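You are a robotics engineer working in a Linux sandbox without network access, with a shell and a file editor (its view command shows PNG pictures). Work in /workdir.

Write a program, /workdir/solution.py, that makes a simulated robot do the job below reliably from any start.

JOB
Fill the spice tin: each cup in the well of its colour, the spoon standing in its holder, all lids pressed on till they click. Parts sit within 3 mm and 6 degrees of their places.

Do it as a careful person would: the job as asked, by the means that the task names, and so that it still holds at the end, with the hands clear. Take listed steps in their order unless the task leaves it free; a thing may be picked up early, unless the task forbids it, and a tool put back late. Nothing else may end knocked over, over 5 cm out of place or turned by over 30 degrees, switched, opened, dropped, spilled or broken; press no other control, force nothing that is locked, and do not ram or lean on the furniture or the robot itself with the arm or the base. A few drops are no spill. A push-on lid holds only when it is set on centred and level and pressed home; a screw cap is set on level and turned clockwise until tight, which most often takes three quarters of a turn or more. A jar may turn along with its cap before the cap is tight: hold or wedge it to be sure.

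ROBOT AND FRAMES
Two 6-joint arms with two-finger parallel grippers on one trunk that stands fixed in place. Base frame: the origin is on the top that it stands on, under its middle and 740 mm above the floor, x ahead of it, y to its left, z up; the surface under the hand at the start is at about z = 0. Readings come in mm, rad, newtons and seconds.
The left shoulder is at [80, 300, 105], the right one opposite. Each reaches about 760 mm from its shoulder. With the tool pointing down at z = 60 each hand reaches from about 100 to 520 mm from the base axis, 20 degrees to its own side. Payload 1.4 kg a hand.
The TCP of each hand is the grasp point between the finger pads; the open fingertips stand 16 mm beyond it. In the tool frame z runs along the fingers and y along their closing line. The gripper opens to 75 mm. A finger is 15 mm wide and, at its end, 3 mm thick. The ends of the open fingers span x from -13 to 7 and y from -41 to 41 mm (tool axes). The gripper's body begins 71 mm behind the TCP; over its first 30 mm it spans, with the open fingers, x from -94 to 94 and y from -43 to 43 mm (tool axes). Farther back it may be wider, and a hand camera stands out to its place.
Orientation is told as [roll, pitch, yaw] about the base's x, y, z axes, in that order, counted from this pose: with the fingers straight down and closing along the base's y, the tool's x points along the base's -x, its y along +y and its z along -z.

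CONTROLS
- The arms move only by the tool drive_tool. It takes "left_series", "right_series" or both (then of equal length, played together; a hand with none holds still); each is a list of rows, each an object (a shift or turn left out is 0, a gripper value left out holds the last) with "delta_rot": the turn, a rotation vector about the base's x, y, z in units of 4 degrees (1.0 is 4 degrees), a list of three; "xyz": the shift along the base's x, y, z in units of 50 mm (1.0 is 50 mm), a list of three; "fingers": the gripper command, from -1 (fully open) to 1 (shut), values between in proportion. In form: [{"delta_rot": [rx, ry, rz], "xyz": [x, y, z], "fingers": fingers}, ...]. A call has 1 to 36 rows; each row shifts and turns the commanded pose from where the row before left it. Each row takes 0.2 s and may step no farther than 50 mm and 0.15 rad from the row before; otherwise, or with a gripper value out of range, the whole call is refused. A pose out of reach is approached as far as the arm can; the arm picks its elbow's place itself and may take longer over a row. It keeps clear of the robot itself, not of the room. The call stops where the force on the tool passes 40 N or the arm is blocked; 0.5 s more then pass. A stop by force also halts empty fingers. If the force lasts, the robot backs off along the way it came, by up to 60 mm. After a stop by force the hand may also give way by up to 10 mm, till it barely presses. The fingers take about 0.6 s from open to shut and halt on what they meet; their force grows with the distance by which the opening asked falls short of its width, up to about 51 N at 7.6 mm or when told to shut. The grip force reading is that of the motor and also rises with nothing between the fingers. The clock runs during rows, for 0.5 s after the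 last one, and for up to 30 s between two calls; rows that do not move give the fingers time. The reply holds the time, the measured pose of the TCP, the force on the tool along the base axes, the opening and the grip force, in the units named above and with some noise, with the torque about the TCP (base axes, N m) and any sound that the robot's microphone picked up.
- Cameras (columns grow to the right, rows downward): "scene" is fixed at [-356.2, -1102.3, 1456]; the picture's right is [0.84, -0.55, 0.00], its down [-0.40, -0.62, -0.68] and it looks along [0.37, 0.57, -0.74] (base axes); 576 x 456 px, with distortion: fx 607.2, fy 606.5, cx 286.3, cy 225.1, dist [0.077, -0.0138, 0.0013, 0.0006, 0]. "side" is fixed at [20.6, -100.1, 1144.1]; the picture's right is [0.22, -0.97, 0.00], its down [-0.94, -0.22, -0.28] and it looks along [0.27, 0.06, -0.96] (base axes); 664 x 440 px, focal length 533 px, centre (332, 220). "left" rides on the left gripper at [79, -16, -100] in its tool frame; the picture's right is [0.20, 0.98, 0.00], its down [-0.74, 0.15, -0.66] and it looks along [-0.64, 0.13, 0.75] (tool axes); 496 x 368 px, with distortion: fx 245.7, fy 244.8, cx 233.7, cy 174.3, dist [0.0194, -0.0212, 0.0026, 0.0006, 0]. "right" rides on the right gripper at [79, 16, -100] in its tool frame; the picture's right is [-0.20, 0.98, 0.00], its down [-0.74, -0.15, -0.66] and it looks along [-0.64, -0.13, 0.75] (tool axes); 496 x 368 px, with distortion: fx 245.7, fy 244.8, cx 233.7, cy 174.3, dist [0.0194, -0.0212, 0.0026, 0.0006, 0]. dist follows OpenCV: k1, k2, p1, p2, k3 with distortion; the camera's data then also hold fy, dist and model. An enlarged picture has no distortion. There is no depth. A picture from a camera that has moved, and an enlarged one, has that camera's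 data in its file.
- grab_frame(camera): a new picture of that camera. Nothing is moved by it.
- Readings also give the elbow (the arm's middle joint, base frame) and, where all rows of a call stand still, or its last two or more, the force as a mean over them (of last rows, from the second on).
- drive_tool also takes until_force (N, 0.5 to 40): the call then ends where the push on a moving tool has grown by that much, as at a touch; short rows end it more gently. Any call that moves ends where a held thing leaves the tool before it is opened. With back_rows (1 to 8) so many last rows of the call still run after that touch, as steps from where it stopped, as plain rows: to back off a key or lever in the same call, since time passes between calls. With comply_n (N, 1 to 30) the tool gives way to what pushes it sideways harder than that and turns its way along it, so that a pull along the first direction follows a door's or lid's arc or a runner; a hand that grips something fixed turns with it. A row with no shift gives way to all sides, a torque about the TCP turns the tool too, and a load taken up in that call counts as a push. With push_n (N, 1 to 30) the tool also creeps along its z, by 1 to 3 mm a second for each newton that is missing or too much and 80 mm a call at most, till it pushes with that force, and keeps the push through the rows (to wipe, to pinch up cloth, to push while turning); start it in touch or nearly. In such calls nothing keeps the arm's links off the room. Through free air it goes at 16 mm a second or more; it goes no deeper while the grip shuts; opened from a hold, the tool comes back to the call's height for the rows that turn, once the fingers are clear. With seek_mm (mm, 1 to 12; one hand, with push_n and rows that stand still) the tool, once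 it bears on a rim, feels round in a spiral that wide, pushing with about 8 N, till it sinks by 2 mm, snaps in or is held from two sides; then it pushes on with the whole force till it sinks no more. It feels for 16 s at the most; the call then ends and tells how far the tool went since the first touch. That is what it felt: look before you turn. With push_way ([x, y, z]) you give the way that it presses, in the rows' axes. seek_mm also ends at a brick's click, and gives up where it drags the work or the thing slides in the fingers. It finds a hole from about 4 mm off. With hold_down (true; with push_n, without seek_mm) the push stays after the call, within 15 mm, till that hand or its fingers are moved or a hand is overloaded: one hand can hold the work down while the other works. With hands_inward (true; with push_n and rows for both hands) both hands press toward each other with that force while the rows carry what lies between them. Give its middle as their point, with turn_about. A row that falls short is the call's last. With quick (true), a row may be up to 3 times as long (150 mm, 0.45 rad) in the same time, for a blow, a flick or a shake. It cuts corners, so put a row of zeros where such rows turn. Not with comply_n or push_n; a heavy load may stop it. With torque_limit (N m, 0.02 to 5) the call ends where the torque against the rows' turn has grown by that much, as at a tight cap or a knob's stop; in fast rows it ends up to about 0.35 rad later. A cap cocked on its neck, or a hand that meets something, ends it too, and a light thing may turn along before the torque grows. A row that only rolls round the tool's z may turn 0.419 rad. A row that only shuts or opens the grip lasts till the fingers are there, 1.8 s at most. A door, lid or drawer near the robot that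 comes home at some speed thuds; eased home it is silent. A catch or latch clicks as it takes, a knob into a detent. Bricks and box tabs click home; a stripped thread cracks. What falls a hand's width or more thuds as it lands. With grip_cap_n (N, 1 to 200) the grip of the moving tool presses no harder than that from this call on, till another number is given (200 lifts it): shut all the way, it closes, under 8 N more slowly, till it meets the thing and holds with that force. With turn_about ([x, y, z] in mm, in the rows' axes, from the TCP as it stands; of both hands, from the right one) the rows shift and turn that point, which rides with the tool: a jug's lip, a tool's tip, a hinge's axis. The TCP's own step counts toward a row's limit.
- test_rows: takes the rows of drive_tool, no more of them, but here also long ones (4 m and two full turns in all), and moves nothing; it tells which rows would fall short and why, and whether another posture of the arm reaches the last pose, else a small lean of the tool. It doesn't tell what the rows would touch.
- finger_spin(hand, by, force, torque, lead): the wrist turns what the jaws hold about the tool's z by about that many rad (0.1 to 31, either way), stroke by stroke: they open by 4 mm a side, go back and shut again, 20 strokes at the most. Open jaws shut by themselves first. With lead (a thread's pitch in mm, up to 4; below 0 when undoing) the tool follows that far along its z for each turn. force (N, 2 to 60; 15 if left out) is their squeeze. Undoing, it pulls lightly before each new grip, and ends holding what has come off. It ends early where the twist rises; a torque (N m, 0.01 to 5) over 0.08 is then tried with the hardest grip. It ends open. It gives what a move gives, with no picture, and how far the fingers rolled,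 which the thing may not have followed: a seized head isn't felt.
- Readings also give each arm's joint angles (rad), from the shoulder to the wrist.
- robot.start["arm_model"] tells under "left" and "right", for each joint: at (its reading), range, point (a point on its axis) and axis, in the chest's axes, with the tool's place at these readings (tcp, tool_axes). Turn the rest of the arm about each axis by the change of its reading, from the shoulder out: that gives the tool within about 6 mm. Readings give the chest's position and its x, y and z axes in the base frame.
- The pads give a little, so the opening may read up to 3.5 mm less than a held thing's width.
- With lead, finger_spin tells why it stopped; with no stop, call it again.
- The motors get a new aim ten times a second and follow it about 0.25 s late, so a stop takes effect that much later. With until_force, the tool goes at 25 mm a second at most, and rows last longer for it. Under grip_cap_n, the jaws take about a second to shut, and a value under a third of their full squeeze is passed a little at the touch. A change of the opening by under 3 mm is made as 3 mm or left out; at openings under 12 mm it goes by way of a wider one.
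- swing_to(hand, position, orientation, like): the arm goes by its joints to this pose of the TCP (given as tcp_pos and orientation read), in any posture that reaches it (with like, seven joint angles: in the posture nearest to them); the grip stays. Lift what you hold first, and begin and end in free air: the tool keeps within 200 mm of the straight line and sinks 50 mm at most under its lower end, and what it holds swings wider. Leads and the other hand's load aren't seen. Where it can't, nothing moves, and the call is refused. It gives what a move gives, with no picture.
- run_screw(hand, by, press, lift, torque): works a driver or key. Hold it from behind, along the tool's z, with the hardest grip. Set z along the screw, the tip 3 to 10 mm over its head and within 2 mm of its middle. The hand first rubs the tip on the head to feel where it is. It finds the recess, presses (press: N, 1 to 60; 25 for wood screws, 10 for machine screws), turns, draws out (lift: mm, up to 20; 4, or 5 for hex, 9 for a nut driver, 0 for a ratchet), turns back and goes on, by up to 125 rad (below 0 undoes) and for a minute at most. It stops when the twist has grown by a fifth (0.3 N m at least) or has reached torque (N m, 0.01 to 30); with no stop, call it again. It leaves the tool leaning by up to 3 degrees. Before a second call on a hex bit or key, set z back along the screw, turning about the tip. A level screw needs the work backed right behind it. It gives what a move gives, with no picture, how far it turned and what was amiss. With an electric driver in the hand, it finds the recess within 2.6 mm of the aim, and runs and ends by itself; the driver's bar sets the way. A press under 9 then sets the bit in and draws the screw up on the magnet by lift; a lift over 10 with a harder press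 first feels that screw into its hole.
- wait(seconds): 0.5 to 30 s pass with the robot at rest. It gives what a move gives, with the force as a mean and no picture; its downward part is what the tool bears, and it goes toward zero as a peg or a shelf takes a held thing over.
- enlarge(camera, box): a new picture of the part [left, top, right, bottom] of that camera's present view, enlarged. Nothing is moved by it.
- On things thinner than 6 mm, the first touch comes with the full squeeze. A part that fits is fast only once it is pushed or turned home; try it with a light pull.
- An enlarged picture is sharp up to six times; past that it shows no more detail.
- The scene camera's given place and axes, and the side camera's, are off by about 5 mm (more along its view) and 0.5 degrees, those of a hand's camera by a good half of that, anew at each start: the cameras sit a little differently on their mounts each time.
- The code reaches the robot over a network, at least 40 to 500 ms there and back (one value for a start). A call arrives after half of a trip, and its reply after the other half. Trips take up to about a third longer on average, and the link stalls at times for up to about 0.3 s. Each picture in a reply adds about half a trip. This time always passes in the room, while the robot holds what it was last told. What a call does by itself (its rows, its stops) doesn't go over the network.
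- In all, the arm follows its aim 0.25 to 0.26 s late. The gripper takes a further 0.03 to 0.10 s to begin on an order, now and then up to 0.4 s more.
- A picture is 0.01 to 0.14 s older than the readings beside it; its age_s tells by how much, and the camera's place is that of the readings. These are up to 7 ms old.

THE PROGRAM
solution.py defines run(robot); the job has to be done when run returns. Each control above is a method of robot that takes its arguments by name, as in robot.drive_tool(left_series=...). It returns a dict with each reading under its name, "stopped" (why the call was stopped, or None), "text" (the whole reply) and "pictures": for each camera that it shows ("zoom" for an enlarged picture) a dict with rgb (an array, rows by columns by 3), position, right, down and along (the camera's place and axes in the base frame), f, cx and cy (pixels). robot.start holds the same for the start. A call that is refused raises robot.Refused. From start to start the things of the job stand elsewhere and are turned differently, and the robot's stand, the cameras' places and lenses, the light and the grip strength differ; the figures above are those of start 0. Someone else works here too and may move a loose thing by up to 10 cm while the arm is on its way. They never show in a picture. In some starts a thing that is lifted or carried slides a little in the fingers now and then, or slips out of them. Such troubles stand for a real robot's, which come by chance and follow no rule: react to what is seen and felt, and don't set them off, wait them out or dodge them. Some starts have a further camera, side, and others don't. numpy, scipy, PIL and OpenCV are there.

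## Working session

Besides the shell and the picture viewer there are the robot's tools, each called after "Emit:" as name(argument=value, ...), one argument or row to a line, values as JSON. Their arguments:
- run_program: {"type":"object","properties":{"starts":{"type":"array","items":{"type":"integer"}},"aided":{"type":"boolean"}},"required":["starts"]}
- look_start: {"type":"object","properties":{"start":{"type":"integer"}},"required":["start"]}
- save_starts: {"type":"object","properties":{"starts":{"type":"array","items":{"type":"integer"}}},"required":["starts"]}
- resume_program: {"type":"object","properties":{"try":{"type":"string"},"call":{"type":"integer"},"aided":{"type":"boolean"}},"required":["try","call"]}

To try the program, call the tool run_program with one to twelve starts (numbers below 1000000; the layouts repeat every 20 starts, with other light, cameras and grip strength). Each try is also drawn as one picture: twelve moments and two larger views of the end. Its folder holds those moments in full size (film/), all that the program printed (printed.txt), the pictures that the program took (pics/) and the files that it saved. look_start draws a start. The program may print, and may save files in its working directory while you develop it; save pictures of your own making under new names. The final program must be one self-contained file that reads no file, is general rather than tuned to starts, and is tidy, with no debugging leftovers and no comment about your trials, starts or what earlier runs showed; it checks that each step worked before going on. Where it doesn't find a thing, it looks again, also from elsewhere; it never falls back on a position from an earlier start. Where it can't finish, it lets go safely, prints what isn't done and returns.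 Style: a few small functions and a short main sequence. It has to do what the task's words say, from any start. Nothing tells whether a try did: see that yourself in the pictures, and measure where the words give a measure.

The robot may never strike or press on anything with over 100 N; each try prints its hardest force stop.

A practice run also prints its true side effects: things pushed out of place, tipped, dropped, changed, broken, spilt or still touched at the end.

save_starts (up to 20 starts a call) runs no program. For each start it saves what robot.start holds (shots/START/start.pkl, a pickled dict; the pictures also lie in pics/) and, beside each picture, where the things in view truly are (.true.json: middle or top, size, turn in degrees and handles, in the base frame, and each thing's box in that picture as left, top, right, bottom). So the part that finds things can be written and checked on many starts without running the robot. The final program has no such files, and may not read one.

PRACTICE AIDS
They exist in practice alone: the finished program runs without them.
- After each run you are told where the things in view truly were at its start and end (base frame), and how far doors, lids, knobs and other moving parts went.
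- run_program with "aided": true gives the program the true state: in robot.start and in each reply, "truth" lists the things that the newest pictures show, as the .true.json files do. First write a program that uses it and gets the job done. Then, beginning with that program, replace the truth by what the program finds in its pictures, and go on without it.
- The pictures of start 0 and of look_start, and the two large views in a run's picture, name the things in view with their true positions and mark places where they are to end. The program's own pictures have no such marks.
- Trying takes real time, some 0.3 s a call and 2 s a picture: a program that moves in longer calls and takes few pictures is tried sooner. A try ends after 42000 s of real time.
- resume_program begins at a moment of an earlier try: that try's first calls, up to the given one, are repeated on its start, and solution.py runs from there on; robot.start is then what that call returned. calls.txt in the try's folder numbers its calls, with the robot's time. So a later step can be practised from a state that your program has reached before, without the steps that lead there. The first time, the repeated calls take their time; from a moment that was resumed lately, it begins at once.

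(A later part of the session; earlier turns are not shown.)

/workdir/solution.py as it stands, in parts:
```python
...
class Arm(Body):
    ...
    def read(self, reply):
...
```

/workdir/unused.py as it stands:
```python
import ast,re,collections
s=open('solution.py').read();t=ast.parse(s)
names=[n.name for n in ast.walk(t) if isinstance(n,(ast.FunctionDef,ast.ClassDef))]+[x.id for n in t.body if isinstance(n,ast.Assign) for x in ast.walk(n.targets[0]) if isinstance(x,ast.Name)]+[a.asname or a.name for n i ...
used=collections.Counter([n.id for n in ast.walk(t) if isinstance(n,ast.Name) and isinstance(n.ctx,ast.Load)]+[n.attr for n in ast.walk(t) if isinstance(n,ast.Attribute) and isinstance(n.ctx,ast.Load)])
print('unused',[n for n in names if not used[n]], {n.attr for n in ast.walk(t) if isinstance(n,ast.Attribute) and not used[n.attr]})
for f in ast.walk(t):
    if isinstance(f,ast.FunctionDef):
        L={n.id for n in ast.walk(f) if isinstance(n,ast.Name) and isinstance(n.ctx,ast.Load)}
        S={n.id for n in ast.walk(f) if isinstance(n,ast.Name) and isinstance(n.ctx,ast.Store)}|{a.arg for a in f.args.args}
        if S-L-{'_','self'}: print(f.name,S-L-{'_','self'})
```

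```bash
cd /workdir && ls && wc -l src/* && diff -r src src_v6
```

```text
an1.py
an2.py
an3.py
an4.py
base.py
build.sh
col
dev.py
e1.py
e2.py
e3.py
ed.py
ends.py
f1.py
f2.py
f3.py
f4.py
fallen.pkl
final.sh
final_v1.py
final_v2.py
final_v3.py
final_v4.py
final_v5.py
final_v6.py
fing.pkl
fing2.pkl
fl.py
k1.py
k2.py
k3.py
k4.py
k5.py
k6.py
kin.py
kin2.py
lying.pkl
mkstate.py
mont.py
moved.py
ns.py
o.py
ov.py
pics
plot.py
pn.py
prof.py
pv.py
rec.pkl
runs
shots
show.py
skew.pkl
solution.py
src
src_v4b
src_v5
src_v6
start0
state.py
stats.py
t1.py
t10.py
t11.py
t12.py
t13.py
t14.py
t15.py
t16.py
t17.py
t18.py
t19.py
t2.py
t20.py
t21.py
t22.py
t23.py
t24.py
t25.py
t26.py
t27.py
t28.py
t29.py
t3.py
t30.py
t31.py
t32.py
t33.py
t34.py
t35.py
t36.py
t37.py
t38.py
t39.py
t4.py
t40.py
t41.py
t42.py
t43.py
t44.py
t45.py
t46.py
t47.py
t48.py
t49.py
t5.py
t50.py
t51.py
t6.py
t60.py
t61.py
t62.py
t63.py
t64.py
t65.py
t66.py
t67.py
t68.py
t69.py
t7.py
t70.py
t71.py
t72.py
t73.py
t74.py
t75.py
t8.py
t9.py
tint.pkl
tr.py
tt.py
u.py
undefined.py
unused.py
vis.py
why.py
whyw.py
whyw2.py
x1.py
x10.py
x11.py
x12.py
x2.py
x3.py
x4.py
x5.py
x6.py
x7.py
x8.py
x9.py
   98 src/a_base.py
  223 src/b_arm.py
  123 src/c_things.py
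  143 src/d_sight.py
  175 src/e_spot.py
  206 src/f_scene.py
  328 src/g_handle.py
  324 src/h_job.py
   65 src/m_main.py
   70 src/z_dev.py
 1755 total
diff -r src/c_things.py src_v6/c_things.py
21,22d20
< FALLEN_CUP = Shape([(0, 0, -5, 28, 0), (0, 0, 19, 28, 1), (0, 0, 37, 24, 0)], [],       # counted from near its mouth
<                    [(0, 0, -5, 19, 0, 28), (0, 0, 25, 37, 0, 24)], 30, 37, Grip(0, 56, [(1, 10)], 90, 0))
diff -r src/d_sight.py src_v6/d_sight.py
117,124d116
< def edge_matches(view, points, ways, shifts, blur=1):
<     """For each shift, how many of these edge points it lays on edges of the picture."""
<     normal = 1.5 * blur * unit(view.pixels(points + 0.1 * ways) - view.pixels(points))[:, ::-1] * [1, -1]
<     spots, smooth = view.pixels(points + shifts[:, None]), cv2.GaussianBlur(view.lab, None, blur)
<     strength = ((sample(smooth, spots + normal) - sample(smooth, spots - normal)) ** 2).sum(2)
<     return (strength / (strength + 50) * sample(view.free, spots)).sum(1)
< 
< 
132c124,128
<     return shifts[np.argmax(edge_matches(view, points, ways, shifts) / (4 * reach + np.linalg.norm(shifts, axis=1)))]
---
>     normal = 1.5 * unit(view.pixels(points + 0.1 * ways) - view.pixels(points))[:, ::-1] * [1, -1]
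>     spots, smooth = view.pixels(points + shifts[:, None]), cv2.GaussianBlur(view.lab, None, 1)
>     strength = ((sample(smooth, spots + normal) - sample(smooth, spots - normal)) ** 2).sum(2)
>     match = (strength / (strength + 50) * sample(view.free, spots)).sum(1)
>     return shifts[np.argmax(match / (4 * reach + np.linalg.norm(shifts, axis=1)))]
diff -r src/e_spot.py src_v6/e_spot.py
144,160d143
< def spot_fallen_cup(view, things):
<     """A cup that lies on its side, clear of the known things, by its outline; None if there is none."""
<     shifts, guesses = np.array(list(itertools.product(range(-30, 31, 3), range(-30, 31, 3), [0]))), {}
<     for x, y, yaw in itertools.product(range(-180, 181, 60), range(-180, 181, 60), range(0, 360, 15)):
<         cup = Thing("fallen cup", FALLEN_CUP, at_height(view.pose()[0] + [x, y, 0], 30), tool_axes(yaw, 85))
<         points, ways = open_edges(view, cup, [cup])
<         middles = cup.world(16 * UP) + shifts
<         clear = np.all([np.hypot(*(middles - each.place).T[:2]) > each.shape.radius + 18 for each in things], axis=0)
<         if len(points) > 60:
<             matches = clear * edge_matches(view, points, ways, shifts, 1.6) / max(len(points), 120)
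<             cup.place, guesses[cup] = cup.place + shifts[matches.argmax()], matches.max()
<     support = {None: 0.58}
<     for cup in sorted(guesses, key=guesses.get)[-40:]:
<         support.update(fit([view], [cup], {cup: ([4, 4, 8], [6, 6, 6])}, [cup]))
<     return max(support, key=support.get)
< 
< 
diff -r src/f_scene.py src_v6/f_scene.py
130,131d129
<             elif thing.shape is FALLEN_CUP:
<                 freedom[thing] = [3, 3, 6], [6, 6, 0]
diff -r src/g_handle.py src_v6/g_handle.py
258,297d257
< def plan_stand_up(scene, cup):
<     """The roomiest way to pinch a fallen cup across its mouth."""
<     pad, plans = np.array([1, 0, 10]), []
<     for arm, turn, lean in itertools.product((scene.right, scene.left), (0, 180), (10, 20, 30)):
<         axes = tool_axes(bearing(cup.axes[:, 2]) + turn, lean)
<         tcp = cup.place - axes @ pad
<         hand = tcp + hand_points(arm, open_for(cup)) @ axes.T
<         room = min([each.gap(hand) for each in scene.things if each is not cup]
<                    + [room_to_robot(scene, arm, tcp, axes, lean), 12])
<         if room > 0 and all(arm.reaches(tcp + UP * rise, axes) for rise in (0, headroom(cup))):
<             plans.append((room, Grasp(arm, cup.place, cup.place, None, lean, pad, axes, axes)))
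<     if not plans:
<         raise Trouble("there is no way to get hold of it")
<     return max(plans, key=lambda plan: plan[0])[1]
< 
< 
< def stand_up(scene, cup):
<     """Lift a fallen cup by a light pinch at its mouth, so that it swings upright, and set it down again."""
<     cup.place = at_height(cup.place, 30)
<     scene.things.append(cup)
<     try:
<         for _ in range(2):
<             grasp = plan_stand_up(scene, cup)
<             arm = grasp.arm
<             make_way(scene, arm)
<             arm.swing(pinch_place(cup, grasp) + UP * headroom(cup), grasp.take, opening=open_for(cup))
<             expect(scene, arm, cup)
<             note("fallen", arm.side, cup.place, cup.axes[:, 2], cup.proof)
<         straddle(scene, cup, grasp)
<         swing_up(arm, cup)
<     finally:
<         scene.things = [thing for thing in scene.things if thing is not cup]
<     arm.lift(80)
<     scene.look(arm)
< 
< 
< def swing_up(arm, cup):
<     arm.grip(0, grip_cap_n=1)
< 
< 
diff -r src/h_job.py src_v6/h_job.py
33,34c33,34
< def look_around(scene, name):
<     """Look from place after place, beginning where such a thing was last seen; yield the arm that has looked."""
---
> def search(scene, name):
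>     """Look from place after place, beginning over the one where such a thing was last seen."""
46,55d45
<             yield arm
< 
< 
< def search(scene, name):
<     """Look around till such a thing is known. A cup that is not seen standing anywhere may have fallen over."""
<     for fallen in (False, True) if name in WELLS else (False,):
<         for arm in look_around(scene, name):
<             cup = fallen and not scene.known(name) and spot_fallen_cup(scene.frame(arm), scene.loose())
<             if cup:
<                 attempt("a fallen cup", stand_up, scene, cup)
```

```bash
cd /workdir && cp final_v6.py solution.py && python -c "import ast;ast.parse(open('solution.py').read())" && python unused.py
```

```text
unused ['run'] set()
edges {'eye'}
```

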